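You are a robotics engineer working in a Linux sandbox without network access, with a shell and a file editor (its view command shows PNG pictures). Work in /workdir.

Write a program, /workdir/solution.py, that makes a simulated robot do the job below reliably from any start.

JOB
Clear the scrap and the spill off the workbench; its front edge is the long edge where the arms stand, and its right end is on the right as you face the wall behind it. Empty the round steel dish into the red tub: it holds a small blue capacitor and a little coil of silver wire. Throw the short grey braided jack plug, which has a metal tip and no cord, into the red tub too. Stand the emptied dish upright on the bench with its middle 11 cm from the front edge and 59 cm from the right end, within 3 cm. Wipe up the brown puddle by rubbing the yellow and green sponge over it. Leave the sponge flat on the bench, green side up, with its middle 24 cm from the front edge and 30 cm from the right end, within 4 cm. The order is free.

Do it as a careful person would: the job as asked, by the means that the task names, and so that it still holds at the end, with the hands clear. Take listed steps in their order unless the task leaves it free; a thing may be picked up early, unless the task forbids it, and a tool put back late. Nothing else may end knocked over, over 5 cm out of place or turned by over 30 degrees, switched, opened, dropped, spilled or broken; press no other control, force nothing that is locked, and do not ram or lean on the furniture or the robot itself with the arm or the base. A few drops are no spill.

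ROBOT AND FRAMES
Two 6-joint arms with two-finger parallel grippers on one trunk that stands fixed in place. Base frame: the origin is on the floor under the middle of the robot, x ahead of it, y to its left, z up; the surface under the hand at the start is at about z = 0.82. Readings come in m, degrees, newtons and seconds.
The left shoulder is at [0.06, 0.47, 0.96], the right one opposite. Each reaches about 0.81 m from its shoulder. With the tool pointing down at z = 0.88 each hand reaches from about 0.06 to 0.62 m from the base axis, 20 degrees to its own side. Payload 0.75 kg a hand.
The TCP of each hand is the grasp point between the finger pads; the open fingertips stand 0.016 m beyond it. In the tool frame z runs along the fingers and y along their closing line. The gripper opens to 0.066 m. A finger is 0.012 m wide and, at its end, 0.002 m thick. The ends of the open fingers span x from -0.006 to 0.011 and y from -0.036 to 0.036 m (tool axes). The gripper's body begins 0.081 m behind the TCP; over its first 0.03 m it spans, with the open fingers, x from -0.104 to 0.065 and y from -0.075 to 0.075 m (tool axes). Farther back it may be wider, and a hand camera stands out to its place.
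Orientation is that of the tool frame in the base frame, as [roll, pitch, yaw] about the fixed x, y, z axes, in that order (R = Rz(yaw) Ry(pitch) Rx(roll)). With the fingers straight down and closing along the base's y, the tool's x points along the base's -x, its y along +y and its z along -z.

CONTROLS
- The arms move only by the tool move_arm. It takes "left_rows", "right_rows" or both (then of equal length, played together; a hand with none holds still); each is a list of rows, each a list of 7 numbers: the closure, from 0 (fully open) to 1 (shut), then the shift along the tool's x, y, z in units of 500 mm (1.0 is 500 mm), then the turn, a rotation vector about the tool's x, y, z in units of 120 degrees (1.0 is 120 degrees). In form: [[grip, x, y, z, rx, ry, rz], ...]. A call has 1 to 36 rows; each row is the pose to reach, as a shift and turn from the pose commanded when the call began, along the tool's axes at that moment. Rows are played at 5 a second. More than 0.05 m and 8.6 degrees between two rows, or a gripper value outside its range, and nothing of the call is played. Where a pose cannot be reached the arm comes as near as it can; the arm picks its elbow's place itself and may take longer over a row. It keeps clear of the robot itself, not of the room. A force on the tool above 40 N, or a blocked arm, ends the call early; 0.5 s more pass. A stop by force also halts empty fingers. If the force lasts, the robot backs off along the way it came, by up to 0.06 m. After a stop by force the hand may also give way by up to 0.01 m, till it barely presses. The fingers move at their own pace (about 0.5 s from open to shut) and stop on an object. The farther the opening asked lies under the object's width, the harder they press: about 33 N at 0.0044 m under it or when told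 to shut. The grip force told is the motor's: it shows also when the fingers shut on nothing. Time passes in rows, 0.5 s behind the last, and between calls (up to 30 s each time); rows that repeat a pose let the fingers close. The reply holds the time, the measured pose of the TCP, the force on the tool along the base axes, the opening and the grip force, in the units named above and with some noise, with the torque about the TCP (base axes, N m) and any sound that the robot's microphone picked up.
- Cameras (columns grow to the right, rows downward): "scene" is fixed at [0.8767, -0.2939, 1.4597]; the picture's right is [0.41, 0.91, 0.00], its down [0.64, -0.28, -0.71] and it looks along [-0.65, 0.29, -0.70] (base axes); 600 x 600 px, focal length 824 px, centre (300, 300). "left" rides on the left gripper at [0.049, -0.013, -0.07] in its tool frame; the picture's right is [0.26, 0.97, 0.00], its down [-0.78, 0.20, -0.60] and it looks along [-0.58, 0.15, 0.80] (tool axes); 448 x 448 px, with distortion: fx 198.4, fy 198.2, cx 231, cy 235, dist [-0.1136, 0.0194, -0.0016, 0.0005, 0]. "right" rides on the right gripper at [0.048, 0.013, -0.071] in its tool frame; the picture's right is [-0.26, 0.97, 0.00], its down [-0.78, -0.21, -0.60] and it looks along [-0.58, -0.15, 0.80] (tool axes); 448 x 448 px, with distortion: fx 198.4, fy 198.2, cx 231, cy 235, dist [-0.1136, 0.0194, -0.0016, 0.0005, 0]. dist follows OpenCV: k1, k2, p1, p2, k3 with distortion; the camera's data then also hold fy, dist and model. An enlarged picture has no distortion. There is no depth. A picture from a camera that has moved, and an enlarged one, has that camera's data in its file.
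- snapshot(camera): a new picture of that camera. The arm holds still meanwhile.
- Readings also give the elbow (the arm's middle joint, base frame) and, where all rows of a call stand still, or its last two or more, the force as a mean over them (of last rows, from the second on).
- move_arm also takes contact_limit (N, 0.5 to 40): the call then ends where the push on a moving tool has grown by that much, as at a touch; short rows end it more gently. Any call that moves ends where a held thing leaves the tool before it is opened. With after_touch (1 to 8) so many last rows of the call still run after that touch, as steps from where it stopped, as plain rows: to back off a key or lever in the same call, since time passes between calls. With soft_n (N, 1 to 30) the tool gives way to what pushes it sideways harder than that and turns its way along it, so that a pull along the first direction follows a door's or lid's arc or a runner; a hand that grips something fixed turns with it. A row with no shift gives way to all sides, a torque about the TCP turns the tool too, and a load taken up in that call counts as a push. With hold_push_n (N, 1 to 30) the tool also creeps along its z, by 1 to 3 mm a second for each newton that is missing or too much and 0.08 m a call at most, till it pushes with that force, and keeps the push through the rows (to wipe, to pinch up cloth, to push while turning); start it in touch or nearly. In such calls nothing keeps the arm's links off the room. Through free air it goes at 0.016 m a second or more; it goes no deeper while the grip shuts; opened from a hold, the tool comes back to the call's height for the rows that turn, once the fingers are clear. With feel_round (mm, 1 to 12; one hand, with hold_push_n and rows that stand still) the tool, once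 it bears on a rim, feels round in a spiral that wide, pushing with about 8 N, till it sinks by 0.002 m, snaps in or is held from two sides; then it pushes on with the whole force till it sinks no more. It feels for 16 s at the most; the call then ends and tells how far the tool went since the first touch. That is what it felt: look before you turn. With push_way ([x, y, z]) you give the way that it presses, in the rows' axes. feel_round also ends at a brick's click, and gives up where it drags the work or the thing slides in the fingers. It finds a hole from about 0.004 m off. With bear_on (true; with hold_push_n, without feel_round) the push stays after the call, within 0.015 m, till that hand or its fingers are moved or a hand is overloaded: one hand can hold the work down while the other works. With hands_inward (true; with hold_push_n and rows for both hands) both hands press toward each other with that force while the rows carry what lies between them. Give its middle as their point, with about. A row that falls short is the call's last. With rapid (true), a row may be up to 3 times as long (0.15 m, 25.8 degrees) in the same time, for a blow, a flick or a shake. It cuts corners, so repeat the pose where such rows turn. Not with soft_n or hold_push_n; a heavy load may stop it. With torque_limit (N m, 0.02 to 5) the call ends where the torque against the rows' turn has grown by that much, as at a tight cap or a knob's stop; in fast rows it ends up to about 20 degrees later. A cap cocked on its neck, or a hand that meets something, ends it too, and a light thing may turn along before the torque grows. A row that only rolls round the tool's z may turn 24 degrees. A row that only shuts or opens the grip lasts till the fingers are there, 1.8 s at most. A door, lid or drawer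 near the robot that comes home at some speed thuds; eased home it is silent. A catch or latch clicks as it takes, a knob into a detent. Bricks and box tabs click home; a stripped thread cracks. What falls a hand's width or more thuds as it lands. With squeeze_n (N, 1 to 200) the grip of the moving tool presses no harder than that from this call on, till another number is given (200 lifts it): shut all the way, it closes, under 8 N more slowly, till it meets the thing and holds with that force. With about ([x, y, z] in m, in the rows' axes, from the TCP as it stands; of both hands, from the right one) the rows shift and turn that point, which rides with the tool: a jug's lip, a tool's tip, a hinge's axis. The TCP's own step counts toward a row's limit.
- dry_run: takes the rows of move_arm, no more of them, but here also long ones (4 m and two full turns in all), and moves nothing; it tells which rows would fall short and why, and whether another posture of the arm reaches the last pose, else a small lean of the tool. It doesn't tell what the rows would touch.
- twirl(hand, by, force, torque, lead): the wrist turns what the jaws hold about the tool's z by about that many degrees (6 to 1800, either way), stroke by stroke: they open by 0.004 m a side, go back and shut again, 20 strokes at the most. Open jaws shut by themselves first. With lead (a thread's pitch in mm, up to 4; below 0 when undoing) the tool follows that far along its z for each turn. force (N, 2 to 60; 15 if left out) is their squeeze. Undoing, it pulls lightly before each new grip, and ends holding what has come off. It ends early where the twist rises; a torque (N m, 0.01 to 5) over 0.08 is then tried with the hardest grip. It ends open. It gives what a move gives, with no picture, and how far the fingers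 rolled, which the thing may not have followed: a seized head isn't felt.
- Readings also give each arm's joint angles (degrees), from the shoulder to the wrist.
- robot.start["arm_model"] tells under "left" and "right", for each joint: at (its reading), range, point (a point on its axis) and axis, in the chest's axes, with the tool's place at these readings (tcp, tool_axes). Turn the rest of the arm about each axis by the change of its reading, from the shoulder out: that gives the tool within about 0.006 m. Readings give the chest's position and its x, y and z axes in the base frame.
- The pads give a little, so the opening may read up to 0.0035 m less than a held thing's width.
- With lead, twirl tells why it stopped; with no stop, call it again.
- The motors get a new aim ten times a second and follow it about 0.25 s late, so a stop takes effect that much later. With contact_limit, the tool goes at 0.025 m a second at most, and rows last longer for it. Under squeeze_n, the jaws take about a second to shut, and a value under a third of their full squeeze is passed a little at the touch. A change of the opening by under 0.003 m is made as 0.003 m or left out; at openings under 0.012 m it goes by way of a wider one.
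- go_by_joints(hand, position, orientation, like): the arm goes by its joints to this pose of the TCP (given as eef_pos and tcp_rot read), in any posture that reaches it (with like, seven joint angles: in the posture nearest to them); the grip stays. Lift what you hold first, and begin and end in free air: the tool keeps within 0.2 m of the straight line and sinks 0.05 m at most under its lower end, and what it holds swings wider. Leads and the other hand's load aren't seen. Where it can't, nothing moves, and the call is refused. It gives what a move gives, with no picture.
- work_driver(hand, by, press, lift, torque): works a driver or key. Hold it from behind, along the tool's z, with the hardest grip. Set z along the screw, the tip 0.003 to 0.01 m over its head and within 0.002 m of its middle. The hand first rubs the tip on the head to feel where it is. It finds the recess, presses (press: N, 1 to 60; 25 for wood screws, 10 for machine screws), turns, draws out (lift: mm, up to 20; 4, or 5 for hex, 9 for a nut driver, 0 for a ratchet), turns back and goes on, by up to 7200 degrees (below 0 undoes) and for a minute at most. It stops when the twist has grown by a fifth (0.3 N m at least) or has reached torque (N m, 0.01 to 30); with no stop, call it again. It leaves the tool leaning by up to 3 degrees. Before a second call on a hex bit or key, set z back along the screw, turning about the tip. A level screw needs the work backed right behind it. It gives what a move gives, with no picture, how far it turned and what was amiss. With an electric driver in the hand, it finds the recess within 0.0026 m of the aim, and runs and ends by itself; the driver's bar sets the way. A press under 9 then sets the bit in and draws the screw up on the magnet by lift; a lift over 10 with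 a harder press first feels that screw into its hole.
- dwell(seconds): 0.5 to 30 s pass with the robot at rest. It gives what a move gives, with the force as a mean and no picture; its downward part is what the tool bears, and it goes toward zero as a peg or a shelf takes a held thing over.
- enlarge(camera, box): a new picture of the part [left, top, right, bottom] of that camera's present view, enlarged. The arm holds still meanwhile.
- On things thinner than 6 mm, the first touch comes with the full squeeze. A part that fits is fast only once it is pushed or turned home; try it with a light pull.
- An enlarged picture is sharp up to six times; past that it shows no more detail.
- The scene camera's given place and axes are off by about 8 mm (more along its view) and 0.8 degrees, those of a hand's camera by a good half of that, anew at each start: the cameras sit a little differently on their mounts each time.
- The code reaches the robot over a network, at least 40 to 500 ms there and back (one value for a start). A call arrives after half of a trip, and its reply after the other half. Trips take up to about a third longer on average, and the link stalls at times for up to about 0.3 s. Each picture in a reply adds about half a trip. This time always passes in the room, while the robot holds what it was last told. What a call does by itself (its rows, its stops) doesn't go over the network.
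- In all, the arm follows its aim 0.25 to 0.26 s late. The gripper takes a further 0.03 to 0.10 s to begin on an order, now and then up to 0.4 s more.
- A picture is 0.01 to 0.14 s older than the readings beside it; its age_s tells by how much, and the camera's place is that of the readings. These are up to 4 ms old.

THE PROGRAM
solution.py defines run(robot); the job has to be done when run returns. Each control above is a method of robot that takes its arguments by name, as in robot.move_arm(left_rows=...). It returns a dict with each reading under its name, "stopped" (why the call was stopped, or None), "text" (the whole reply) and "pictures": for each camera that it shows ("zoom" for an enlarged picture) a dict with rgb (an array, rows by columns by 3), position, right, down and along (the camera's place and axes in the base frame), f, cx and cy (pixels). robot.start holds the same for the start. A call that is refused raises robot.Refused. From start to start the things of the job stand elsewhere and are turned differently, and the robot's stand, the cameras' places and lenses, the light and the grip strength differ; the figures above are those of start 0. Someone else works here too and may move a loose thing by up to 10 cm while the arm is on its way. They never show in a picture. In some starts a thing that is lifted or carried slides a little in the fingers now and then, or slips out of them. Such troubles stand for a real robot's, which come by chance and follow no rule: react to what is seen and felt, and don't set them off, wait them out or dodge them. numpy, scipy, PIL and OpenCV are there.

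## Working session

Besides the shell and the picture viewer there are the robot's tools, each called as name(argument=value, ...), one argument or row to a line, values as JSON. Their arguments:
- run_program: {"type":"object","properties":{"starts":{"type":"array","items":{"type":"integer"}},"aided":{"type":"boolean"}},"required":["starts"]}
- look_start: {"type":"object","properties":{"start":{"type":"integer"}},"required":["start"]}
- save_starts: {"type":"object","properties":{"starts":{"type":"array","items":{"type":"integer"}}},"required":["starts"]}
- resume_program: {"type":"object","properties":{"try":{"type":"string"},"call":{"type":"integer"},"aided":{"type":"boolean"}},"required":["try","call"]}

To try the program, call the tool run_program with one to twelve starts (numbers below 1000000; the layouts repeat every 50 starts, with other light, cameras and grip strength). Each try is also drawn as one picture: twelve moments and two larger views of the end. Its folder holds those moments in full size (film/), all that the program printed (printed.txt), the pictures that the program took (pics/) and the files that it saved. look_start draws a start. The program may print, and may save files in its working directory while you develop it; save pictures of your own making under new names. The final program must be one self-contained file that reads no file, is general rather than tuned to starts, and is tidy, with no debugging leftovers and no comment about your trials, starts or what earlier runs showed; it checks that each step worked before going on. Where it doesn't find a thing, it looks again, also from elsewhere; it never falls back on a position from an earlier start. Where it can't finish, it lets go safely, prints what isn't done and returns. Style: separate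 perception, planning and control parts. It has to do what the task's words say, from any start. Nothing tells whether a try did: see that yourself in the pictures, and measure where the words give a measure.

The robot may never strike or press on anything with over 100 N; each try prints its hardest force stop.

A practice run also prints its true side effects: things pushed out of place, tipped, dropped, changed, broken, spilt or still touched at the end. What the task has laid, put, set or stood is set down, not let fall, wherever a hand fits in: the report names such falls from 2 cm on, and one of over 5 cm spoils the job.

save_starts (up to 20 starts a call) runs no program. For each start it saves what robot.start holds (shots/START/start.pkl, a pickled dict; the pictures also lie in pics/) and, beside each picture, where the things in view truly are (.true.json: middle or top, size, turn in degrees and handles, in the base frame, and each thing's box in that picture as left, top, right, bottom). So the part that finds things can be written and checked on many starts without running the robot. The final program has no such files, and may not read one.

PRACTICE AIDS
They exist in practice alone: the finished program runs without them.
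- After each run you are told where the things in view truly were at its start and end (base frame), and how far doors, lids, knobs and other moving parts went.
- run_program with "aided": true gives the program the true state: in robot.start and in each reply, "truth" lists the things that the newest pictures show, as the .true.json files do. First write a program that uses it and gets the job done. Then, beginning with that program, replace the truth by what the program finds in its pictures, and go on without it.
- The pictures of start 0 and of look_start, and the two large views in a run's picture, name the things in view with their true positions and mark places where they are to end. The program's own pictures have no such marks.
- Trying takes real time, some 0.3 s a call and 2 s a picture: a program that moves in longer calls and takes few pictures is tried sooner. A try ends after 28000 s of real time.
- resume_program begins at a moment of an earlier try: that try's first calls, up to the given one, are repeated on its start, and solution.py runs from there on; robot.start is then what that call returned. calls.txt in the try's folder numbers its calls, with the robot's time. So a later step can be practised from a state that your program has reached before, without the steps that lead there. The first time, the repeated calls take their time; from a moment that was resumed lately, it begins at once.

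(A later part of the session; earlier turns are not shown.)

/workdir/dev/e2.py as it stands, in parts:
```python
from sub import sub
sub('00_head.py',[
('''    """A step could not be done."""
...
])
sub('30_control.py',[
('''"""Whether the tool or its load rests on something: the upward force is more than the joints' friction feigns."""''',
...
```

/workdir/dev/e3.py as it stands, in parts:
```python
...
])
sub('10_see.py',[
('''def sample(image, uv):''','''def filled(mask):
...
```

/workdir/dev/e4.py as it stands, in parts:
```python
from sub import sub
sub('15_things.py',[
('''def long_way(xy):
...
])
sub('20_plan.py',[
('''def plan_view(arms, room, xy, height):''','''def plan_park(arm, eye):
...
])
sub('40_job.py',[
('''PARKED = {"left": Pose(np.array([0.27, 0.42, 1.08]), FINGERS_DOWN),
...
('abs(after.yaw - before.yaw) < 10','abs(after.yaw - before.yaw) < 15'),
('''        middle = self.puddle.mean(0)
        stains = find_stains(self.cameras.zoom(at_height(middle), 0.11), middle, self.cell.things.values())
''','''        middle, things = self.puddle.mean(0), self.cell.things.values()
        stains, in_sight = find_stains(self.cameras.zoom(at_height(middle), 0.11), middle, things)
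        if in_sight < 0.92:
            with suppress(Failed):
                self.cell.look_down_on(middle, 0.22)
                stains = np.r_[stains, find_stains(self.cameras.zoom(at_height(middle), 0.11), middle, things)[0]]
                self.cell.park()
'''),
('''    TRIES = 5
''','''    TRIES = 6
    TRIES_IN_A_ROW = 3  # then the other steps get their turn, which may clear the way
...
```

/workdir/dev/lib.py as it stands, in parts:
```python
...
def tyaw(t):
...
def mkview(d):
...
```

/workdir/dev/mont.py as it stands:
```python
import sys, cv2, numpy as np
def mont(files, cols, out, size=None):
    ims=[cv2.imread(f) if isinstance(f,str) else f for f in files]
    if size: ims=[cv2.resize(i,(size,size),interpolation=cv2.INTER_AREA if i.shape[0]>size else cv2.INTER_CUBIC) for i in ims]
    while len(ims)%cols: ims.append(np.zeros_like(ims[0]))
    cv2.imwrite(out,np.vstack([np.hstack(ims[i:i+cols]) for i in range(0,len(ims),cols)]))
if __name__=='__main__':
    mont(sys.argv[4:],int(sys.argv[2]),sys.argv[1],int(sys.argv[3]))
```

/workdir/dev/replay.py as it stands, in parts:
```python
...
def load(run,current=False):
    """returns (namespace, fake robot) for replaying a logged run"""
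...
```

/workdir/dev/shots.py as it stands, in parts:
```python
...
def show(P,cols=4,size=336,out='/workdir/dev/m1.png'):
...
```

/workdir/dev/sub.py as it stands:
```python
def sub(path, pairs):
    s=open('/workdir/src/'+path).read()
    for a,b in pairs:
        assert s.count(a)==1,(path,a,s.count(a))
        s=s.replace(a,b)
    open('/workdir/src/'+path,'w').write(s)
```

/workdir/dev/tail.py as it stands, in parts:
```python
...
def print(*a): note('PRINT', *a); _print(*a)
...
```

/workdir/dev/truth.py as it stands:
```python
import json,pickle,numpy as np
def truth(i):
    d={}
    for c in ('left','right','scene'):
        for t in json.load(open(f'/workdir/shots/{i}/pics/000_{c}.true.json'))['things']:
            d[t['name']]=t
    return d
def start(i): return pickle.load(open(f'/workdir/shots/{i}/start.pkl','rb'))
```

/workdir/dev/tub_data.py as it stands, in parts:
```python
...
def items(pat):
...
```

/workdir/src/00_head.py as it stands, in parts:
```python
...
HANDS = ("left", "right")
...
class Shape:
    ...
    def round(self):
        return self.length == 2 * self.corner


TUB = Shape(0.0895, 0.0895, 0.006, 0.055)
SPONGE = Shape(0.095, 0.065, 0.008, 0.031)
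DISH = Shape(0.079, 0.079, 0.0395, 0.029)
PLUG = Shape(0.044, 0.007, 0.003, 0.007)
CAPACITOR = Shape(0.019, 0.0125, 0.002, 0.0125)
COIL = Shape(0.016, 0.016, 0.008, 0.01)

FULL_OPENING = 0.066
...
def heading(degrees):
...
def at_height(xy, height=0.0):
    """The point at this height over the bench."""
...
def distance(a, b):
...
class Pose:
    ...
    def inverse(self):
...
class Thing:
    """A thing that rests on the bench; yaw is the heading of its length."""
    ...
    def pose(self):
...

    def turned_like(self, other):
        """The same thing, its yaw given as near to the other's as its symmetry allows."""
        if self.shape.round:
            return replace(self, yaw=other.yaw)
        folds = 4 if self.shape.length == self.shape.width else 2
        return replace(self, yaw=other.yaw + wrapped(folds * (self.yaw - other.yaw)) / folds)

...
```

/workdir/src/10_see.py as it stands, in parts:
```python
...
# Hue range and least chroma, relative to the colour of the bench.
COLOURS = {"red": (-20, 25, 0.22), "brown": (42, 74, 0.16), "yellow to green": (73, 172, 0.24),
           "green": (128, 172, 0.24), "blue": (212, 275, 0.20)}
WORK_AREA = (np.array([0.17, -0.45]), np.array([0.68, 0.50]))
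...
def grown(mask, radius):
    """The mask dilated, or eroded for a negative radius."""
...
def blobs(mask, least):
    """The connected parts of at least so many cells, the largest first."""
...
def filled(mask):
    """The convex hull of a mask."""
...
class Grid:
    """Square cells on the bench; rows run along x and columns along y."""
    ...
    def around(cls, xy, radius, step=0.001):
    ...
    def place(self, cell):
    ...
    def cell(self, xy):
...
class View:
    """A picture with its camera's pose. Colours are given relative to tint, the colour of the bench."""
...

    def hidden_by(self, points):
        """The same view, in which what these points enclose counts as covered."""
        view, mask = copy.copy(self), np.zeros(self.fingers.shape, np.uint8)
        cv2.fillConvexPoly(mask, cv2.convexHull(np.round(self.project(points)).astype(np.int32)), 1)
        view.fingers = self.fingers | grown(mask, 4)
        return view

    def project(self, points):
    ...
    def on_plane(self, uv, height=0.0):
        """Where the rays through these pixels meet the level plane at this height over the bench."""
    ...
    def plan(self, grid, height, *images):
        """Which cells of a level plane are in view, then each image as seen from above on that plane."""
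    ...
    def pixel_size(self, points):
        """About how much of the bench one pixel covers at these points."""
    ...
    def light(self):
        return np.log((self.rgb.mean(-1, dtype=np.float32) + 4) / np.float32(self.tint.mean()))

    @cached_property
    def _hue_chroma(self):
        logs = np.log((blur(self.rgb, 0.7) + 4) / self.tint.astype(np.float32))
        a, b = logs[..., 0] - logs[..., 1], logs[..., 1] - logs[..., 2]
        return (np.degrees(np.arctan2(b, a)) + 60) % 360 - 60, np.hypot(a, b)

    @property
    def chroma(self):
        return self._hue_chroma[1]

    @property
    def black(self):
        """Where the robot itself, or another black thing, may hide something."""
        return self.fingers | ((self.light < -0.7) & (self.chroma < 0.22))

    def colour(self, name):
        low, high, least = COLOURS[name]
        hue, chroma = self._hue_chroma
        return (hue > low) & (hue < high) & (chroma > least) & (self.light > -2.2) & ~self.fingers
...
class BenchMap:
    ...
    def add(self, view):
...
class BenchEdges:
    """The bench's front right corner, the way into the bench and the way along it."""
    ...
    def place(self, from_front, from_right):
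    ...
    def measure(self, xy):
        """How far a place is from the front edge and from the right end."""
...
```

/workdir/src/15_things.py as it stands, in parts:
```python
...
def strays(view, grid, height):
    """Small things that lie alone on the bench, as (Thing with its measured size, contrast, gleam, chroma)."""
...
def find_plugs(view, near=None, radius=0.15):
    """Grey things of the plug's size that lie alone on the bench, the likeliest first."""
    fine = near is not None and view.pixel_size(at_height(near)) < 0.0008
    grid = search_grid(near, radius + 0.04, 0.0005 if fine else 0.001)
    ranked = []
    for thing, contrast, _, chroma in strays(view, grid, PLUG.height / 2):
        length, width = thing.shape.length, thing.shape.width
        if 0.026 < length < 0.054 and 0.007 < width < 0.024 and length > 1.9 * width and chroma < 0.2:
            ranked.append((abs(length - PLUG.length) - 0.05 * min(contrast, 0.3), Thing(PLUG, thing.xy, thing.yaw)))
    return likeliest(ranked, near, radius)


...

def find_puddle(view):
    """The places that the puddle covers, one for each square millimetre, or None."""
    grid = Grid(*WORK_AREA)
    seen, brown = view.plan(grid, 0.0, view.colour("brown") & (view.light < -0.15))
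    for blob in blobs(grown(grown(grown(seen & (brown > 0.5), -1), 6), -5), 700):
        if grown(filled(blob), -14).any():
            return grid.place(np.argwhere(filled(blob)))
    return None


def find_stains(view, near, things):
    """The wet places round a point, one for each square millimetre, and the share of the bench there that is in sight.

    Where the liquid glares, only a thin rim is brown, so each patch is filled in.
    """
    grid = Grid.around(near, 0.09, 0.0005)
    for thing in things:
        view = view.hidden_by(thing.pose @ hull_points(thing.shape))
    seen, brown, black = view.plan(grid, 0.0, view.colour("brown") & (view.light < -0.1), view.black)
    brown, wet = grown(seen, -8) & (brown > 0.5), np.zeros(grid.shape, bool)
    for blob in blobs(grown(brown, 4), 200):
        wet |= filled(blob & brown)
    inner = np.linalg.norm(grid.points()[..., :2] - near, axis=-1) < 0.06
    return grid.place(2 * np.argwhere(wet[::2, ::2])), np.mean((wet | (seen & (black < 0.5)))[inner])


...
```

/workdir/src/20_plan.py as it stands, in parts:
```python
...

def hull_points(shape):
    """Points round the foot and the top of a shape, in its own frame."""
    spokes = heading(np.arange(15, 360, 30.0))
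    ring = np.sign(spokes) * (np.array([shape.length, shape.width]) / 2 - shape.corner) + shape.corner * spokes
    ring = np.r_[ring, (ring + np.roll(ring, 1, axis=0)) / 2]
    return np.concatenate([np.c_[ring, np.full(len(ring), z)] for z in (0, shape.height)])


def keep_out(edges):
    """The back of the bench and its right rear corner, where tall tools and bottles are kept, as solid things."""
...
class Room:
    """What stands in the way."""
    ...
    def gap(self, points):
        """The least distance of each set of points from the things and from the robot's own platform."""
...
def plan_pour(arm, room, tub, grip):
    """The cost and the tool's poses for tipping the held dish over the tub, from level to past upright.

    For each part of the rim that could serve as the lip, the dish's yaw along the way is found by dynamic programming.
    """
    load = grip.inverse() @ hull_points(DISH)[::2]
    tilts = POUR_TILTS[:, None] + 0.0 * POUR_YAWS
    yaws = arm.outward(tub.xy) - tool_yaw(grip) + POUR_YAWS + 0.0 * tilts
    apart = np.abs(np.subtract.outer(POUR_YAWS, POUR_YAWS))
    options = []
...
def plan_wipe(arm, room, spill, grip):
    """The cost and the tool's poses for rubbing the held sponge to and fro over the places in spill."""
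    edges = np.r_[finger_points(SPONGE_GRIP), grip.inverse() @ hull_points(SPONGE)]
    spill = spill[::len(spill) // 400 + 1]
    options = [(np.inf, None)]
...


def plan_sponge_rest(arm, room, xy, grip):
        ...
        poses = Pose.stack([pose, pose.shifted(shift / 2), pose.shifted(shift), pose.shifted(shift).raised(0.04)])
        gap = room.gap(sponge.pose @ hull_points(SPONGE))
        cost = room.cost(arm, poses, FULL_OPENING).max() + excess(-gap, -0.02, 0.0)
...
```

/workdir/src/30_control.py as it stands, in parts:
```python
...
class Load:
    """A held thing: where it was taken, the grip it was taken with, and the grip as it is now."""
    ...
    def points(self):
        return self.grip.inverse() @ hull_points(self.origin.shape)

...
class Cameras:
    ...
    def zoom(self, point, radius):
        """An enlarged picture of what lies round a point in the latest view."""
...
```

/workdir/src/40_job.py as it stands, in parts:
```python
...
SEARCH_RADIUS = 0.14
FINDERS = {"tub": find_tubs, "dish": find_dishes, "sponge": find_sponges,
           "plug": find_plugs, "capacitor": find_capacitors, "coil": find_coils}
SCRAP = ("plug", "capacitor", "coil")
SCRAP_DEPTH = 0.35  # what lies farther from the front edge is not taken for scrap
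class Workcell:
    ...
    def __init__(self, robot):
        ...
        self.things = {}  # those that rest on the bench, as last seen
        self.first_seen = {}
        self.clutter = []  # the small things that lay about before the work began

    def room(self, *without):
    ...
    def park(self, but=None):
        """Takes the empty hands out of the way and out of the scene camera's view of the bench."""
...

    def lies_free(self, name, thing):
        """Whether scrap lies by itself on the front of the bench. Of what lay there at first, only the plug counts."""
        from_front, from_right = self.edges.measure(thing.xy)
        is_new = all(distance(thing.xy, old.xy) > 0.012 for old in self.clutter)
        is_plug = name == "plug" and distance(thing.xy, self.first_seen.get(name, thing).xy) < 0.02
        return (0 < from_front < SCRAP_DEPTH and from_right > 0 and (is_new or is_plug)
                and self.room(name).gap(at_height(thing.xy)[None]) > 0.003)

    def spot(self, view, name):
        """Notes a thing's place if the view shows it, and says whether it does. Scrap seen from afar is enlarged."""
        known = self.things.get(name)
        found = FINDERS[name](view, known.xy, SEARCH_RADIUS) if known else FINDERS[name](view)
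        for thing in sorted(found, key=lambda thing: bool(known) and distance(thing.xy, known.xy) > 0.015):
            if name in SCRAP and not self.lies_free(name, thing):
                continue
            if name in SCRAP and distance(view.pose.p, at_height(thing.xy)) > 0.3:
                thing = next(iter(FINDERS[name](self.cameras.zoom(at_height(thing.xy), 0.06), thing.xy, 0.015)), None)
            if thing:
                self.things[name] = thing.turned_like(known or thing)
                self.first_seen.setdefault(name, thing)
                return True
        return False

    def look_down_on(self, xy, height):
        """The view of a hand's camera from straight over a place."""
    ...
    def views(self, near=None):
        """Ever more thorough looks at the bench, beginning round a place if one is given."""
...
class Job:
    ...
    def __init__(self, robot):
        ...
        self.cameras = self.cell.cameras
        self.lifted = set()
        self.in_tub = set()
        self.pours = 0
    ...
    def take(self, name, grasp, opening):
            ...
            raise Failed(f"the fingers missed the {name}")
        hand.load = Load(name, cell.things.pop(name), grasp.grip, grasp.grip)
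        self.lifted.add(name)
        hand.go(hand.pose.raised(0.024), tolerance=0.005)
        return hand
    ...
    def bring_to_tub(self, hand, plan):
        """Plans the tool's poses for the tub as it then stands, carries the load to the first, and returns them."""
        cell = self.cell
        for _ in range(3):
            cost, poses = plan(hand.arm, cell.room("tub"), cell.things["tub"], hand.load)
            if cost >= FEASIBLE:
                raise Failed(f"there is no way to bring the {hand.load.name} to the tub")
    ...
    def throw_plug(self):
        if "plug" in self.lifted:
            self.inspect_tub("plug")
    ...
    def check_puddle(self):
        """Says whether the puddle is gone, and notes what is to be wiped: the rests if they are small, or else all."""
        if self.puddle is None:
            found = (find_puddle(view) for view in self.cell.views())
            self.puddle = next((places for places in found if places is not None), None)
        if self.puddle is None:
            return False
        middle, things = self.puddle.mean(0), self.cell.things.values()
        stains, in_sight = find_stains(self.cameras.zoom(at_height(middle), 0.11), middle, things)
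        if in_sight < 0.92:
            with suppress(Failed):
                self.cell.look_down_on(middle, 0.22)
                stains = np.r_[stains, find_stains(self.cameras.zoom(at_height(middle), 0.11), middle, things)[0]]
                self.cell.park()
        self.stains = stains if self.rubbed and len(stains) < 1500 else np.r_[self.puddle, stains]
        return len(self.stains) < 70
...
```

```bash
cd /workdir/dev; cat > e1.py <<'E'
from sub import sub
sub('00_head.py',[
('''    def turned_like(self, other):''','''    @property
    def hull(self):
        return self.pose @ self.shape.hull

    def turned_like(self, other):'''),
('''        return self.length == 2 * self.corner
''','''        return self.length == 2 * self.corner

    @property
    def hull(self):
        """Points round the foot and the top, in the shape's own frame."""
        spokes = heading(np.arange(15, 360, 30.0))
        ring = np.sign(spokes) * (np.array([self.length, self.width]) / 2 - self.corner) + self.corner * spokes
        ring = np.r_[ring, (ring + np.roll(ring, 1, axis=0)) / 2]
        return np.concatenate([np.c_[ring, np.full(len(ring), z)] for z in (0, self.height)])
''')])
sub('10_see.py',[
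('"red": (-20, 25, 0.22), "brown": (42, 74, 0.16)','"red": (-20, 23, 0.22), "brown": (27, 74, 0.16)'),
('''    def hidden_by(self, points):
        """The same view, in which what these points enclose counts as covered."""
        view, mask = copy.copy(self), np.zeros(self.fingers.shape, np.uint8)
        cv2.fillConvexPoly(mask, cv2.convexHull(np.round(self.project(points)).astype(np.int32)), 1)
''','''    def hidden_by(self, *hulls):
        """The same view, in which what each set of points encloses counts as covered."""
        view, mask = copy.copy(self), np.zeros(self.fingers.shape, np.uint8)
        for hull in hulls:
            if np.all((hull - self.pose.p) @ self.pose.R[:, 2] > 0):
                cv2.fillConvexPoly(mask, cv2.convexHull(np.round(self.project(hull)).astype(np.int32)), 1)
''')])
sub('15_things.py',[
('''    """Grey things of the plug's size that lie alone on the bench, the likeliest first."""
''','''    """Grey things of the plug's size that lie alone on the bench, the likeliest first.

    The size that counts is that with blur and shadow, less what the plug's height adds in a slanting view.
    """
'''),
('''        length, width = thing.shape.length, thing.shape.width
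        if 0.026 < length < 0.054 and 0.007 < width < 0.024 and length > 1.9 * width and chroma < 0.2:
            ranked.append((abs(length - PLUG.length) - 0.05 * min(contrast, 0.3), Thing(PLUG, thing.xy, thing.yaw)))
''','''        sight = thing.pose.R.T @ (view.pose.p - thing.pose.p)
        length, width = (thing.shape.length, thing.shape.width) - 0.005 * np.abs(sight[:2] / sight[2])
        doubt = np.hypot(length - 0.0452, 1.6 * (width - 0.0128))
        if doubt < 0.004 + 7 * view.pixel_size(thing.pose.p) and contrast > 0.13 and chroma < 0.13:
            ranked.append((doubt, Thing(PLUG, thing.xy, thing.yaw)))
'''),
('''    seen, brown = view.plan(grid, 0.0, view.colour("brown") & (view.light < -0.15))
    for blob in blobs(grown(grown(grown(seen & (brown > 0.5), -1), 6), -5), 700):
        if grown(filled(blob), -14).any():
            return grid.place(np.argwhere(filled(blob)))
    return None
''','''    seen, brown, light = view.plan(grid, 0.0, view.colour("brown") & (view.light < -0.15), view.light)
    brown = grown(seen & (brown > 0.5), -1)
    dark = [filled(blob) for blob in blobs(grown(grown(brown, 6), -5), 700) if np.median(light[blob & brown]) < -0.55]
    wide = [patch for patch in dark if grown(patch, -14).any()]
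    return grid.place(np.argwhere(max(wide, key=np.sum))) if wide else None
'''),
('def find_stains(view, near, things):','def find_stains(view, near):'),
('''    for thing in things:
        view = view.hidden_by(thing.pose @ hull_points(thing.shape))
''',''),
])
sub('20_plan.py',[
('''def hull_points(shape):
    """Points round the foot and the top of a shape, in its own frame."""
    spokes = heading(np.arange(15, 360, 30.0))
    ring = np.sign(spokes) * (np.array([shape.length, shape.width]) / 2 - shape.corner) + shape.corner * spokes
    ring = np.r_[ring, (ring + np.roll(ring, 1, axis=0)) / 2]
    return np.concatenate([np.c_[ring, np.full(len(ring), z)] for z in (0, shape.height)])


''',''),
('hull_points(DISH)[::2]','DISH.hull[::2]'),
('grip.inverse() @ hull_points(SPONGE)','grip.inverse() @ SPONGE.hull'),
('room.gap(sponge.pose @ hull_points(SPONGE))','room.gap(sponge.hull)'),
])
sub('30_control.py',[('hull_points(self.origin.shape)','self.origin.shape.hull')])
sub('40_job.py',[
('''        self.first_seen = {}
        self.clutter = []  # the small things that lay about before the work began
''','''        self.lifted = set()  # the names of those that a hand has taken at some time
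        self.clutter = []  # the small things that lie about as they did before the work began
'''),
('''    def lies_free(self, name, thing):
        """Whether scrap lies by itself on the front of the bench. Of what lay there at first, only the plug counts."""
        from_front, from_right = self.edges.measure(thing.xy)
        is_new = all(distance(thing.xy, old.xy) > 0.012 for old in self.clutter)
        is_plug = name == "plug" and distance(thing.xy, self.first_seen.get(name, thing).xy) < 0.02
        return (0 < from_front < SCRAP_DEPTH and from_right > 0 and (is_new or is_plug)
                and self.room(name).gap(at_height(thing.xy)[None]) > 0.003)

    def spot(self, view, name):
        """Notes a thing's place if the view shows it, and says whether it does. Scrap seen from afar is enlarged."""
        known = self.things.get(name)
        found = FINDERS[name](view, known.xy, SEARCH_RADIUS) if known else FINDERS[name](view)
        for thing in sorted(found, key=lambda thing: bool(known) and distance(thing.xy, known.xy) > 0.015):
            if name in SCRAP and not self.lies_free(name, thing):
                continue
            if name in SCRAP and distance(view.pose.p, at_height(thing.xy)) > 0.3:
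                thing = next(iter(FINDERS[name](self.cameras.zoom(at_height(thing.xy), 0.06), thing.xy, 0.015)), None)
            if thing:
                self.things[name] = thing.turned_like(known or thing)
                self.first_seen.setdefault(name, thing)
                return True
        return False
''','''    def remove(self, name):
        """Notes that a thing leaves the bench, and returns it."""
        thing = self.things.pop(name)
        self.lifted.add(name)
        self.clutter = [other for other in self.clutter if distance(other.xy, thing.xy) > 0.012]
        return thing

    def bare(self, view):
        """The same view without what the large things cover."""
        return view.hidden_by(*(thing.hull for name, thing in self.things.items() if name not in SCRAP))

    def lies_free(self, name, thing):
        """Whether scrap lies by itself on the front of the bench. Of what lay there at first, only the plug counts."""
        from_front, from_right = self.edges.measure(thing.xy)
        is_new = all(distance(thing.xy, old.xy) > 0.012 for old in self.clutter)
        return (0 < from_front < SCRAP_DEPTH and from_right > 0 and self.room(name).gap(thing.pose.p[None]) > 0.003
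                and (is_new or (name == "plug" and name not in self.lifted)))

    def find_scrap(self, view, name, near):
        """The likely pieces of scrap in a view. What is seen from afar counts only if it holds up when enlarged."""
        found = FINDERS[name](self.bare(view), near, SEARCH_RADIUS)
        for thing in sorted(found, key=lambda thing: near is not None and distance(thing.xy, near) > 0.015):
            if self.lies_free(name, thing) and distance(view.pose.p, thing.pose.p) < 0.3:
                yield thing
            elif self.lies_free(name, thing):
                yield from FINDERS[name](self.bare(self.cameras.zoom(thing.pose.p, 0.06)), thing.xy, 0.015)

    def spot(self, view, name, anywhere=False):
        """Notes a thing's place if the view shows it about where it was last, or anywhere; says whether it does."""
        known = self.things.get(name)
        near = known.xy if known and not anywhere else None
        for thing in self.find_scrap(view, name, near) if name in SCRAP else FINDERS[name](view, near, SEARCH_RADIUS):
            self.things[name] = thing.turned_like(known or thing)
            return True
        return False
'''),
('''        known = self.things.get(name)
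        return any(self.spot(view, name) for view in self.views(known.xy if known else None))
''','''        if name in self.things and any(self.spot(view, name) for view in self.views(self.things[name].xy)):
            return True
        return any(self.spot(view, name, anywhere=True) for view in self.views())
'''),
('''        self.lifted = set()
        self.in_tub''','''        self.in_tub'''),
('''        hand.load = Load(name, cell.things.pop(name), grasp.grip, grasp.grip)
        self.lifted.add(name)
''','''        hand.load = Load(name, cell.remove(name), grasp.grip, grasp.grip)
'''),
('if "plug" in self.lifted:','if "plug" in self.cell.lifted:'),
('''        if self.puddle is None:
            found = (find_puddle(view) for view in self.cell.views())
''','''        cell = self.cell
        if self.puddle is None:
            found = (find_puddle(view.hidden_by(*(part.hull for part in keep_out(cell.edges)))) for view in cell.views())
'''),
('''        middle, things = self.puddle.mean(0), self.cell.things.values()
        stains, in_sight = find_stains(self.cameras.zoom(at_height(middle), 0.11), middle, things)
        if in_sight < 0.92:
            with suppress(Failed):
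                self.cell.look_down_on(middle, 0.22)
                stains = np.r_[stains, find_stains(self.cameras.zoom(at_height(middle), 0.11), middle, things)[0]]
                self.cell.park()
''','''        middle = self.puddle.mean(0)

        def look_closely():
            return find_stains(cell.bare(self.cameras.zoom(at_height(middle), 0.11)), middle)

        stains, in_sight = look_closely()
        if in_sight < 0.92:
            with suppress(Failed):
                cell.look_down_on(middle, 0.22)
                stains = np.r_[stains, look_closely()[0]]
                cell.park()
'''),
])
E
python e1.py; grep -n "hull_points\|first_seen" ../src/*.py *.py | grep -v "^e1" | head -20
```

```text
e2.py:91:('''        cost = room.cost(arm, poses, FULL_OPENING).max() + excess(-room.gap(sponge.pose @ hull_points(SPONGE)), -0.02, 0.0)
e2.py:92:''','''        gap = room.gap(sponge.pose @ hull_points(SPONGE))
e3.py:19:        view = view.hidden_by(thing.pose @ hull_points(thing.shape))
e3.py:39:        view = view.hidden_by(thing.pose @ hull_points(thing.shape))
exp3.py:26:    job.travel(hand,at(c+[-0.01,-0.03],0.025),job.room('sponge'),held.inverse()@hull_points(SPONGE)); cam.look(hand)
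exp3.py:34:    job.travel(hand,rest.raised(0.025),job.room('sponge'),held.inverse()@hull_points(SPONGE)); cam.look(hand)
t_elbow.py:11:    pg=plan_pinch(arms,K.plus(sp,dish),plug,tub); pd=plan_drop(arms[pg.hand],K.plus(sp,dish),tub,pg.stages[-1].inverse()@hull_points(PLUG))
t_plan.py:12:        d=heading(rng.uniform(0,360))*rng.uniform(0.06,0.1); t=replace(W[move],xy=W[move].xy+d); P=t.pose@hull_points(t.shape)
t_plan.py:16:    pg=plan_pinch(arms,K.plus(sp,dish),plug,tub); pd=plan_drop(arms[pg.hand],K.plus(sp,dish),tub,pg.stages[-1].inverse()@hull_points(PLUG))
```

```bash
cd /workdir/dev; cat > e2.py <<'E'
from sub import sub
sub('40_job.py',[('''(find_puddle(view.hidden_by(*(part.hull for part in keep_out(cell.edges)))) for view in cell.views())''','''(find_puddle(cell.bare(view)) for view in cell.views())''')])
E
python e2.py; sed -i 's/hull_points(PLUG)/PLUG.hull/; s/t.pose@hull_points(t.shape)/t.hull/' t_plan.py t_elbow.py
cat > t_pud.py <<'E'
from lib import *
A=[]
for i in [*range(30),*range(100,130),*range(150,180)]:
    s=start(i); T=truth(i); view=View(s['pictures']['scene']); d=np.array(T['steel dish']['centre'][:2]); org=d-(0.24,0.41)
    grid = Grid(*WORK_AREA)
    seen, brown, light = view.plan(grid, 0.0, view.colour("brown") & (view.light < -0.15), view.light)
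    brown = grown(seen & (brown > 0.5), -1); out=[]
    for blob in blobs(grown(grown(brown, 6), -5), 700):
        if grown(filled(blob), -14).any():
            P=grid.place(np.argwhere(filled(blob)))
            out.append('%s A%d/%d L%.2f'%(np.round(P.mean(0)-org,2),blob.sum(),len(P),np.median(light[blob&brown])))
    P=find_puddle(view); A.append((len(P),*(P.mean(0)-org)))
    if len(out)!=1 or not 6300<len(P)<7700: print(i,' | '.join(out))
print(np.percentile(A,[0,5,50,95,100],axis=0))
E
python t_pud.py
```

```text
115 [0.14 0.45] A6452/6841 L-1.02 | [0.22 0.14] A789/1107 L-0.36
152 [0.11 0.46] A6027/6689 L-0.99 | [0.33 0.03] A4245/5293 L-0.59
166 [0.12 0.47] A6549/7193 L-1.18 | [0.19 0.11] A727/1052 L-0.31
169 [0.14 0.44] A2921/6165 L-1.09
[[6.16500000e+03 8.82752964e-02 4.31346676e-01]
 [6.61415000e+03 1.03041556e-01 4.38353290e-01]
 [6.95950000e+03 1.17791208e-01 4.52861329e-01]
 [7.37495000e+03 1.35616810e-01 4.66558189e-01]
 [7.54000000e+03 1.41957989e-01 4.79882969e-01]]
```

```bash
cd /workdir/dev; cat > t_plug2.py <<'E'
from lib import *
from plugdata import views
def known(tr):
    out=[]
    for n,s in (('red battery recycling tub',TUB),('steel dish',DISH),('sponge',SPONGE)):
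        if n in tr: out.append(Thing(s,np.array(tr[n]['centre'][:2]),tyaw(tr[n]) if n!='steel dish' else 0).hull)
    return out
D=pickle.load(open('/tmp/plugviews.pkl','rb'))
for run,n,kind,d,tr in D:
    v=mkview(d).hidden_by(*known(tr)); c=np.array(tr['braided jack plug']['centre'])
    if kind=='left' and v.pixel_size(c)<0.00058: continue
    F=find_plugs(v,None if kind=='scene' else c[:2],0.14 if kind=='left' else 0.015)
    ok=[k for k,f in enumerate(F) if distance(f.xy,c[:2])<0.01]
    if ok!=[0] or len(F)>1: print(run,n,kind,ok,[np.round(f.xy,3) for f in F],c)
E
time python t_plug2.py
```

```text
015_start10 15 scene [0] [array([0.451, 0.254]), array([0.416, 0.002])] [0.452 0.258 0.824]
015_start18 15 scene [] [array([0.654, 0.145])] [0.459 0.236 0.824]
015_start20 15 scene [0] [array([0.483, 0.264]), array([0.655, 0.097])] [0.48  0.263 0.824]
015_start4 15 scene [0] [array([0.392, 0.208]), array([0.677, 0.126])] [0.4   0.204 0.824]
017_start56 28 scene [0] [array([0.443, 0.112]), array([ 0.591, -0.352])] [0.44  0.114 0.824]
017_start58 15 scene [0] [array([0.344, 0.149]), array([0.66, 0.11])] [0.34  0.151 0.824]
017_start59 15 scene [0] [array([0.511, 0.169]), array([ 0.672, -0.306]), array([ 0.299, -0.019]), array([ 0.604, -0.44 ])] [0.505 0.166 0.824]
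017_start64 22 left [] [] [0.351 0.16  0.824]
017_start64 24 left [] [] [0.351 0.16  0.824]
017_start66 15 scene [0] [array([0.451, 0.303]), array([0.578, 0.205])] [0.45  0.305 0.824]
018_start70 15 scene [] [array([ 0.387, -0.018])] [0.48  0.263 0.824]
019_start72 15 scene [0] [array([0.409, 0.179]), array([ 0.506, -0.442])] [0.409 0.182 0.824]
023_start103 15 scene [0] [array([0.478, 0.154]), array([ 0.555, -0.44 ])] [0.474 0.151 0.824]
023_start107 15 scene [] [array([0.369, 0.162]), array([0.585, 0.205])] [0.367 0.172 0.824]
023_start118 15 scene [0] [array([0.466, 0.236]), array([ 0.58 , -0.007])] [0.459 0.236 0.824]
023_start152 15 scene [0] [array([0.325, 0.277]), array([ 0.653, -0.203])] [0.327 0.278 0.824]
023_start166 15 scene [] [array([0.456, 0.327])] [0.45  0.305 0.824]
023_start170 15 scene [0] [array([0.48 , 0.262]), array([ 0.242, -0.136]), array([ 0.243, -0.08 ])] [0.48  0.263 0.824]
023_start170 44 left [] [] [0.48  0.263 0.824]
023_start173 15 scene [0] [array([0.46 , 0.221]), array([ 0.603, -0.441]), array([ 0.66, -0.4 ])] [0.458 0.218 0.824]
023_start70 15 scene [0] [array([0.48 , 0.264]), array([0.658, 0.102])] [0.48  0.263 0.824]
real	1m3.161s
user	0m52.325s
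sys	0m13.138s
```

```bash
cd /workdir/dev; cat > t_plug3.py <<'E'
from lib import *
from t_plug2 import known, D
E
sed -i 's/^for run,n,kind,d,tr in D:/for run,n,kind,d,tr in (D if __name__=="__main__" else []):/' t_plug2.py
cat >> t_plug3.py <<'E'
ims=[]
for run,n,kind,d,tr in D:
    if (run,n) not in (('015_start18',15),('017_start64',22),('017_start64',24),('023_start107',15),('023_start166',15),('018_start70',15),('023_start170',44)): continue
    v0=mkview(d); v=v0.hidden_by(*known(tr)); c=np.array(tr['braided jack plug']['centre'])
    for w in (v0,v):
      for grid in (Grid(*WORK_AREA),Grid.around(c,0.18,0.0005 if kind=='left' and n<40 else 0.001)):
        for s in strays(w,grid,0.0035):
            if distance(s[0].xy,c[:2])<0.03:
                t=s[0]; sight = t.pose.R.T @ (v.pose.p - t.pose.p)
                print(run,n,kind,np.round(t.xy-c[:2],3),np.round(1000*((t.shape.length,t.shape.width)-0.005*np.abs(sight[:2]/sight[2])),1),np.round(s[1:],2),round(1000*v.pixel_size(c),2))
      print('-')
    uv=v.project(c).astype(int); r=40 if kind=='scene' else 90
    im=v.rgb.copy(); im[v.fingers]//=2; im=np.pad(im,((r,r),(r,r),(0,0)))[uv[1]:uv[1]+2*r,uv[0]:uv[0]+2*r,::-1]; ims.append(cv2.resize(im,(360,360),interpolation=cv2.INTER_CUBIC))
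mont(ims,4,'m1.png')
E
python t_plug3.py
```

```text
015_start18 15 scene [ 0.008 -0.005] [29.1 12.4] [0.37 0.04 0.04] 1.27
015_start18 15 scene [ 0.008 -0.005] [29.1 12.4] [0.37 0.04 0.04] 1.27
-
015_start18 15 scene [ 0.008 -0.005] [29.2 12.6] [0.36 0.04 0.04] 1.27
015_start18 15 scene [ 0.008 -0.005] [29.1 12.4] [0.37 0.04 0.04] 1.27
-
017_start64 22 left [0.005 0.005] [50.4 22.9] [0.21 0.03 0.01] 0.77
017_start64 22 left [0.004 0.005] [47.3 20.4] [0.23 0.05 0.02] 0.77
-
017_start64 22 left [0.005 0.005] [50.4 22.9] [0.21 0.03 0.01] 0.77
017_start64 22 left [0.004 0.005] [47.4 20.6] [0.23 0.06 0.02] 0.77
-
017_start64 24 left [0.005 0.005] [51.5 29. ] [0.21 0.06 0.01] 0.65
017_start64 24 left [0.004 0.005] [47.5 20.5] [0.25 0.07 0.02] 0.65
-
017_start64 24 left [0.004 0.005] [51.2 28.4] [0.21 0.06 0.01] 0.65
017_start64 24 left [0.004 0.005] [47.5 20.5] [0.25 0.07 0.02] 0.65
-
-
-
023_start107 15 scene [ 0.002 -0.01 ] [29.9 14.8] [0.42 0.08 0.03] 1.91
023_start107 15 scene [0.004 0.018] [6.6 3.9] [0.23 0.53 0.04] 1.91
023_start107 15 scene [ 0.003 -0.002] [45.9 16. ] [0.38 0.15 0.03] 1.91
-
023_start107 15 scene [ 0.002 -0.01 ] [29.8 14.8] [0.42 0.08 0.03] 1.91
023_start107 15 scene [0.004 0.018] [6.6 3.9] [0.23 0.53 0.04] 1.91
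023_start107 15 scene [ 0.003 -0.003] [46.9 15.9] [0.38 0.15 0.03] 1.91
-
023_start166 15 scene [0.006 0.022] [46.1 12. ] [0.41 0.07 0.04] 1.98
023_start166 15 scene [0.006 0.022] [46.3 13.1] [0.4  0.04 0.04] 1.98
-
023_start166 15 scene [0.006 0.022] [46.1 12. ] [0.41 0.07 0.04] 1.98
023_start166 15 scene [0.006 0.022] [46.3 13.1] [0.4  0.04 0.04] 1.98
-
-
-
```

View /workdir/dev/m1.png

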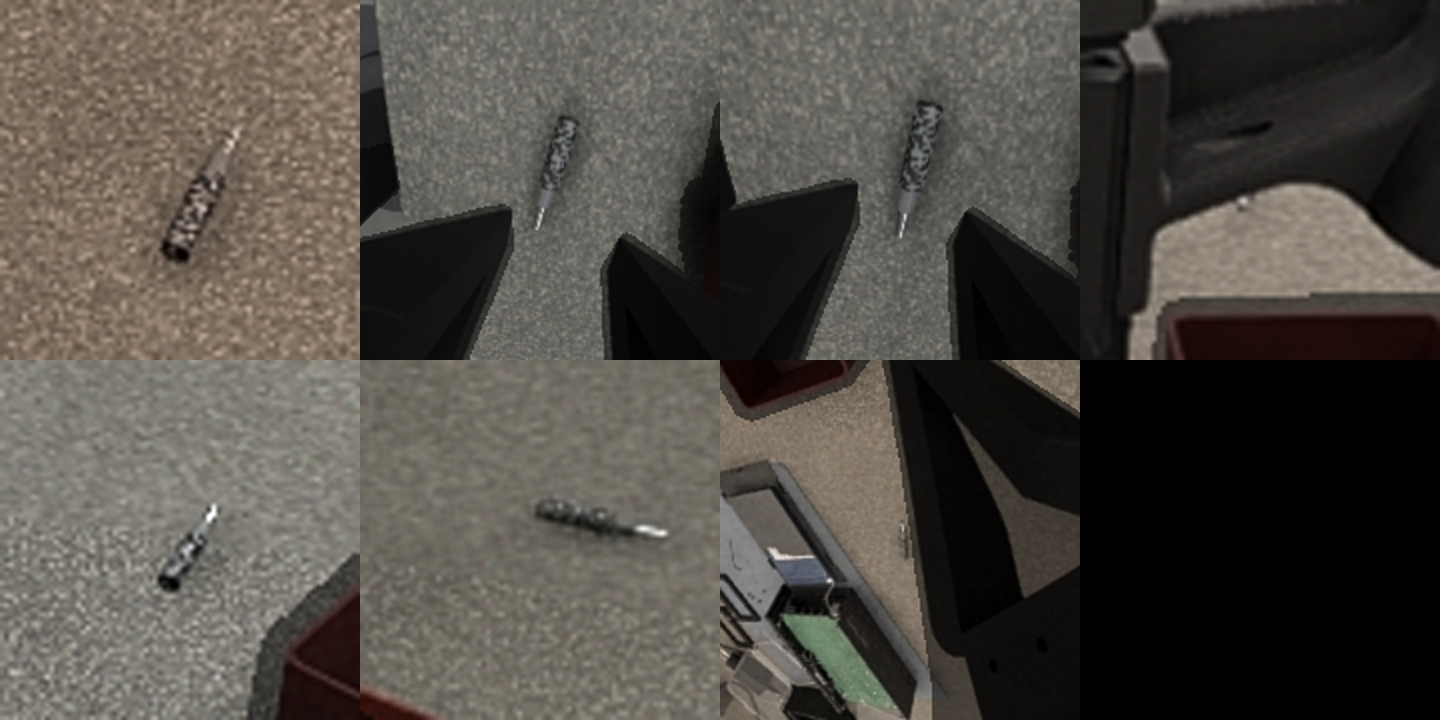

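```bash
cd /workdir/dev; cat > e2.py <<'E'
from sub import sub
sub('15_things.py',[('''        doubt = np.hypot(length - 0.0452, 1.6 * (width - 0.0128))
        if doubt < 0.004 + 7 * view.pixel_size(thing.pose.p) and contrast > 0.13 and chroma < 0.13:
            ranked.append((doubt, Thing(PLUG, thing.xy, thing.yaw)))
''','''        shortest = max(0.042 - 14 * view.pixel_size(thing.pose.p), 0.024)
        if shortest < length < 0.053 and 0.008 < width < min(length / 1.9, 0.024) and contrast > 0.14 and chroma < 0.13:
            ranked.append((np.hypot(length - 0.045, width - 0.013), Thing(PLUG, thing.xy, thing.yaw)))
'''),
('''    """Grey things of the plug's size that lie alone on the bench, the likeliest first.

    The size that counts is that with blur and shadow, less what the plug's height adds in a slanting view.
    """
''','''    """Grey things of the plug's size that lie alone on the bench, the likeliest first.

    Blur and shadow add to the width, a slanting view adds some of the height, and from afar the tip may not show.
    """
'''),
('''def find_puddle(view):
    """The places that the puddle covers, one for each square millimetre, or None."""
''','''def find_puddles(view):
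    """Wide, dark brown patches, the largest first; each as the places that it covers, one a square millimetre."""
'''),
('''    wide = [patch for patch in dark if grown(patch, -14).any()]
    return grid.place(np.argwhere(max(wide, key=np.sum))) if wide else None
''','''    return sorted((grid.place(np.argwhere(patch)) for patch in dark if grown(patch, -14).any()), key=len, reverse=True)
''')])
sub('40_job.py',[('''            found = (find_puddle(cell.bare(view)) for view in cell.views())
            self.puddle = next((places for places in found if places is not None), None)
''','''            patches = (patch for view in cell.views() for patch in find_puddles(cell.bare(view)))
            self.puddle = next((patch for patch in patches if cell.room().gap(at_height(patch.mean(0))[None]) > 0), None)
''')])
E
python e2.py; python t_plug2.py; grep -n "find\|look" ../runs/023_start166/notes.txt | head -22 | cut -c1-160
```

```text
015_start10 15 scene [0] [array([0.451, 0.254]), array([0.416, 0.002])] [0.452 0.258 0.824]
015_start18 15 scene [2] [array([0.654, 0.145]), array([0.662, 0.115]), array([0.467, 0.231])] [0.459 0.236 0.824]
015_start20 15 scene [0] [array([0.483, 0.264]), array([0.655, 0.097])] [0.48  0.263 0.824]
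016_start13 15 scene [0] [array([0.345, 0.285]), array([ 0.194, -0.272])] [0.344 0.286 0.824]
016_start27 15 scene [0] [array([0.411, 0.33 ]), array([ 0.212, -0.233])] [0.407 0.329 0.824]
017_start58 15 scene [0] [array([0.344, 0.149]), array([0.66, 0.11])] [0.34  0.151 0.824]
017_start59 15 scene [0] [array([0.511, 0.169]), array([ 0.672, -0.306]), array([ 0.604, -0.44 ])] [0.505 0.166 0.824]
017_start75 15 scene [0] [array([0.404, 0.274]), array([0.661, 0.112])] [0.402 0.272 0.824]
018_start70 15 scene [] [] [0.48  0.263 0.824]
019_start72 15 scene [0] [array([0.409, 0.179]), array([ 0.506, -0.442])] [0.409 0.182 0.824]
023_start103 15 scene [0] [array([0.478, 0.154]), array([ 0.555, -0.44 ])] [0.474 0.151 0.824]
023_start107 15 scene [] [array([0.369, 0.162])] [0.367 0.172 0.824]
023_start118 15 scene [0] [array([0.466, 0.236]), array([ 0.58 , -0.007])] [0.459 0.236 0.824]
023_start166 15 scene [] [array([0.456, 0.327]), array([ 0.643, -0.162])] [0.45  0.305 0.824]
023_start170 44 left [] [] [0.48  0.263 0.824]
023_start173 15 scene [0] [array([0.46 , 0.221]), array([ 0.603, -0.441])] [0.458 0.218 0.824]
10: 15  21.4 find_edges [ 0.2401 -0.4874] -0.3
11: 16  21.4 find tub [Thing(0.4879 0.0842 15.1)] true [[0.485, 0.081, 0.847], -164, 0]
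12: 16  21.4 find dish [Thing(0.4844 -0.0794 0.0)] true [[0.48, -0.08, 0.834], -90, 0]
13: 16  21.4 find sponge [Thing(0.3486 -0.1710 172.4)] true [[0.347, -0.173, 0.836], None, None]
14: 18  21.4 find_stains 7162 1
16: 19  21.4 find tub [Thing(0.4879 0.0842 15.0)] true [[0.485, 0.081, 0.847], -164, 0]
17: 20  21.4 find plug [Thing(0.4561 0.3073 -148.6), Thing(0.6452 -0.1725 91.7), Thing(0.4401 -0.0318 46.8)] true [[0.45, 0.305, 0.824], 28, 0]
18: 21  21.4 find plug [Thing(0.4563 0.3064 -152.9)] true [[0.45, 0.305, 0.824], 28, 0]
24: 24  66.2   look left 77 Pose([0.4579 0.3041 0.8989] yaw 27.2 tilt 0.1) [ 1.9  1.  -0.3] [-0.7 -0.5 -0.9]
25: 24  66.2 find plug [Thing(0.4550 0.3075 -151.7)] true [[0.45, 0.305, 0.824], 28, 0]
29: 28  72.1   look left 74 Pose([0.4553 0.3082 0.8692] yaw 28.3 tilt 0.4) [ 1.9  1.1 -0.6] [-0.8 -0.6 -0.9]
30: 28  72.1 find plug [Thing(0.4549 0.3079 -151.5)] true [[0.45, 0.305, 0.824], 28, 0]
33: 31  77.8   look left 74 Pose([0.4552 0.3088 0.8356] yaw 28.8 tilt 0.0) [ 2.1  1.2 -1. ] [-0.8 -0.6 -0.8]
39: 36  91.8   look left 70 Pose([0.4846 0.0874 0.9189] yaw -41.9 tilt 20.0) [-0.3  1.8 -0.3] [-0.6 -0.6 -0.9]
40: 36  91.8 find tub [Thing(0.4892 0.0829 14.8)] true [[0.485, 0.081, 0.847], -164, 0]
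41: 37  91.8   look left 77 Pose([0.4846 0.0875 0.919 ] yaw -41.9 tilt 20.0) [-0.3  1.9 -0.2] [-0.6 -0.6 -0.9]
51: 44 113.6   look left 71 Pose([0.4973 0.1147 0.9397] yaw 78.4 tilt 10.3) [ 0.6 -2.7  0.3] [-1.  -0.5 -1. ]
53: 46 116.5   look left 72 Pose([0.4961 0.121  0.939 ] yaw 78.3 tilt 9.9) [ 0.8 -2.6  0.5] [-1.  -0.5 -1. ]
54: 46 116.5 find tub [Thing(0.4886 0.0837 15.2)] true [[0.485, 0.081, 0.847], -165, 0]
58: 50 126.6 find tub [Thing(0.4879 0.0842 105.1)] true [[0.485, 0.081, 0.847], -165, 0]
59: 50 126.6 find dish [Thing(0.4844 -0.0794 0.0)] true [[0.48, -0.08, 0.834], -90, 0]
60: 50 126.6 find sponge [Thing(0.3487 -0.1710 172.3)] true [[0.347, -0.173, 0.836], None, None]
```

```bash
cd /workdir/dev; cat > t_plug4.py <<'E'
from lib import *
from plugdata import views
from t_plug2 import known
import t_plug2; del t_plug2.D
ims=[]; N=0
for d in sorted(glob.glob('/workdir/runs/023*')+glob.glob('/workdir/runs/017_start5*')):
    org=None; last=None
    for n,kind,v,tr in views(d):
        if org is None:
            org=np.array(tr['steel dish']['centre'][:2])-(0.24,0.41); E=BenchEdges(org,np.array([1.,0]),np.array([0,1.])); K=Room(keep_out(E))
        if n<17 or kind=='scene' or tr['steel dish']['centre'][2]>0.84 or tr['sponge']['centre'][2]>0.84: continue
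        if kind in HANDS and last is not None and distance(last,v.pose.p)<0.03: continue
        last=v.pose.p; N+=1
        c=np.array(tr['braided jack plug']['centre'])
        w=v.hidden_by(*known(tr)); mid=v.on_plane(np.array(v.rgb.shape[:2])/2)[0][:2]
        for f in find_plugs(w,mid,0.16):
            a,b=E.measure(f.xy)
            if distance(f.xy,c[:2])>0.015 and 0<a<0.35 and b>0 and K.gap(f.pose.p[None])>0.003:
                print(d[14:],n,kind,np.round(f.xy-org,3),round(distance(v.pose.p,f.pose.p),2))
                uv=v.project(f.pose.p).astype(int); r=90
                im=v.rgb.copy(); im=np.pad(im,((r,r),(r,r),(0,0)))[uv[1]:uv[1]+2*r,uv[0]:uv[0]+2*r,::-1]; ims.append(cv2.resize(im,(240,240),interpolation=cv2.INTER_CUBIC))
print(N); ims and mont(ims[:30],6,'m1.png')
E
time python t_plug4.py
```

```text
017_start55 113 sceneZ [0.106 0.489] 0.83
017_start56 105 left [0.32  0.713] 0.25
017_start58 41 left [0.331 0.699] 0.26
023_start155 43 left [0.33  0.704] 0.26
405
real	2m51.438s
user	2m23.188s
sys	0m33.793s
```

View /workdir/dev/m1.png

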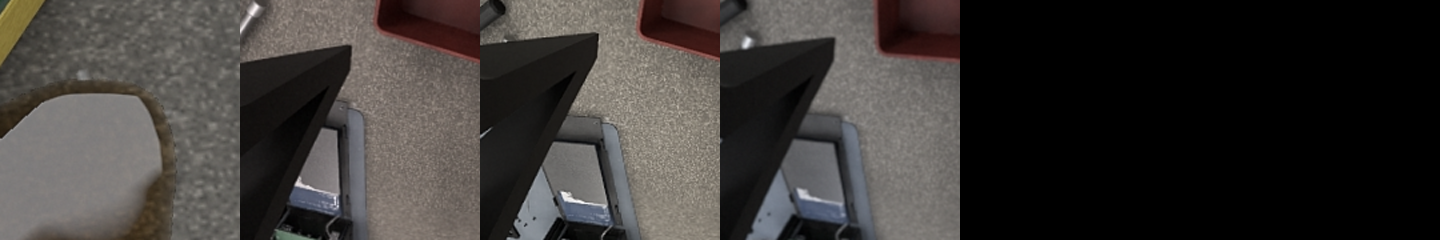

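```bash
cd /workdir; grep -n "STEP\|tub_contents\|find capa\|find coil\|grip\|plan_dish\|plan_pinch" runs/023_start70/notes.txt | cut -c1-170 | sed -n 1,70p
```

```text
1:  0   0.0 #### STEP survey
15: 17  18.1 #### STEP throw_plug
46: 41  94.5 plan_pinch left 0.5157 Pose([0.    0.    0.015] yaw -180.0 tilt 0.0)
57: 50 120.9 grip left [0] 0.0062 33.1
69: 58 140.6 grip left [0.022] 0.0222 0
78: 65 155.1 tub_contents {'plug'}
85: 69 165.7 #### STEP empty_dish
88: 72 165.7 plan_dish_grasp right 1.331 Pose([-0.0067  0.0369  0.0262] yaw 7.5 tilt 42.0)
100: 82 190.8 grip right [0] 0.0051 32.6
130:108 257.3 grip right [0.0212] 0.0212 0
142:118 282.6 tub_contents {'plug'}
150:123 293.4 tub_contents {'plug'}
157:127 303.9 #### STEP gather_capacitor
165:133 317.4 tub_contents {'plug'}
173:138 327.4 tub_contents {'plug'}
176:141 337.8 find capacitor [Thing(0.3954 -0.1879 2.8), Thing(0.6244 0.1857 2.2), Thing(0.5871 0.1840 -3.1)] true [[0.389, -0.187, 0.826], 1, 36]
177:142 337.8 find capacitor [Thing(0.3957 -0.1879 -0.2)] true [[0.389, -0.187, 0.826], 1, 36]
179:144 337.8 find capacitor [Thing(0.3953 -0.1878 0.6)] true [[0.389, -0.187, 0.826], 1, 36]
180:145 337.8 find capacitor [Thing(0.3956 -0.1879 -0.5)] true [[0.389, -0.187, 0.826], 1, 36]
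183:145 337.8 plan_pinch right 0.7804 Pose([0.    0.    0.015] yaw 0.0 tilt 0.0)
187:148 347.3 find capacitor [Thing(0.3957 -0.1880 0.1)] true [[0.389, -0.187, 0.826], 1, 36]
191:151 352.5 find capacitor [Thing(0.3955 -0.1880 0.4)] true [[0.389, -0.187, 0.826], 1, 36]
195:155 360.1 grip right [0] 0.0108 33.7
207:163 379.7 grip right [0.022] 0.0218 0.1
219:173 402.7 tub_contents {'capacitor', 'plug'}
226:177 413.3 #### STEP gather_coil
234:183 426.5 tub_contents {'capacitor', 'plug'}
242:188 435.9 tub_contents {'capacitor', 'plug'}
245:191 446.4 find coil [Thing(0.5227 -0.2351 0.0), Thing(0.3791 0.1131 0.0)] true [[0.524, -0.232, 0.823], -109, 180]
246:192 446.4 find coil [Thing(0.5225 -0.2354 0.0)] true [[0.524, -0.232, 0.823], -109, 180]
248:194 446.4 find coil [Thing(0.5229 -0.2345 0.0)] true [[0.524, -0.232, 0.823], -109, 180]
249:195 446.4 find coil [Thing(0.5225 -0.2354 0.0)] true [[0.524, -0.232, 0.823], -109, 180]
252:195 446.4 plan_pinch right 0.706 Pose([0.    0.    0.015] yaw 0.0 tilt 0.0)
256:198 458.6 find coil [Thing(0.5233 -0.2329 0.0)] true [[0.524, -0.232, 0.823], -109, 180]
259:200 462.9 find coil [Thing(0.5233 -0.2317 0.0)] true [[0.524, -0.232, 0.823], -109, 180]
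263:204 470.8 grip right [0] 0.0168 33.3
275:212 491.3 grip right [0.0268] 0.0268 0.1
287:222 515.0 tub_contents {'capacitor', 'plug', 'coil'}
294:226 525.7 #### STEP wipe
311:239 552.3 grip right [0.042] 0.0433 5.7
319:252 603.9 grip right [0.042] 0.0435 6.1
329:261 622.8 grip right [0.066] 0.066 0
```

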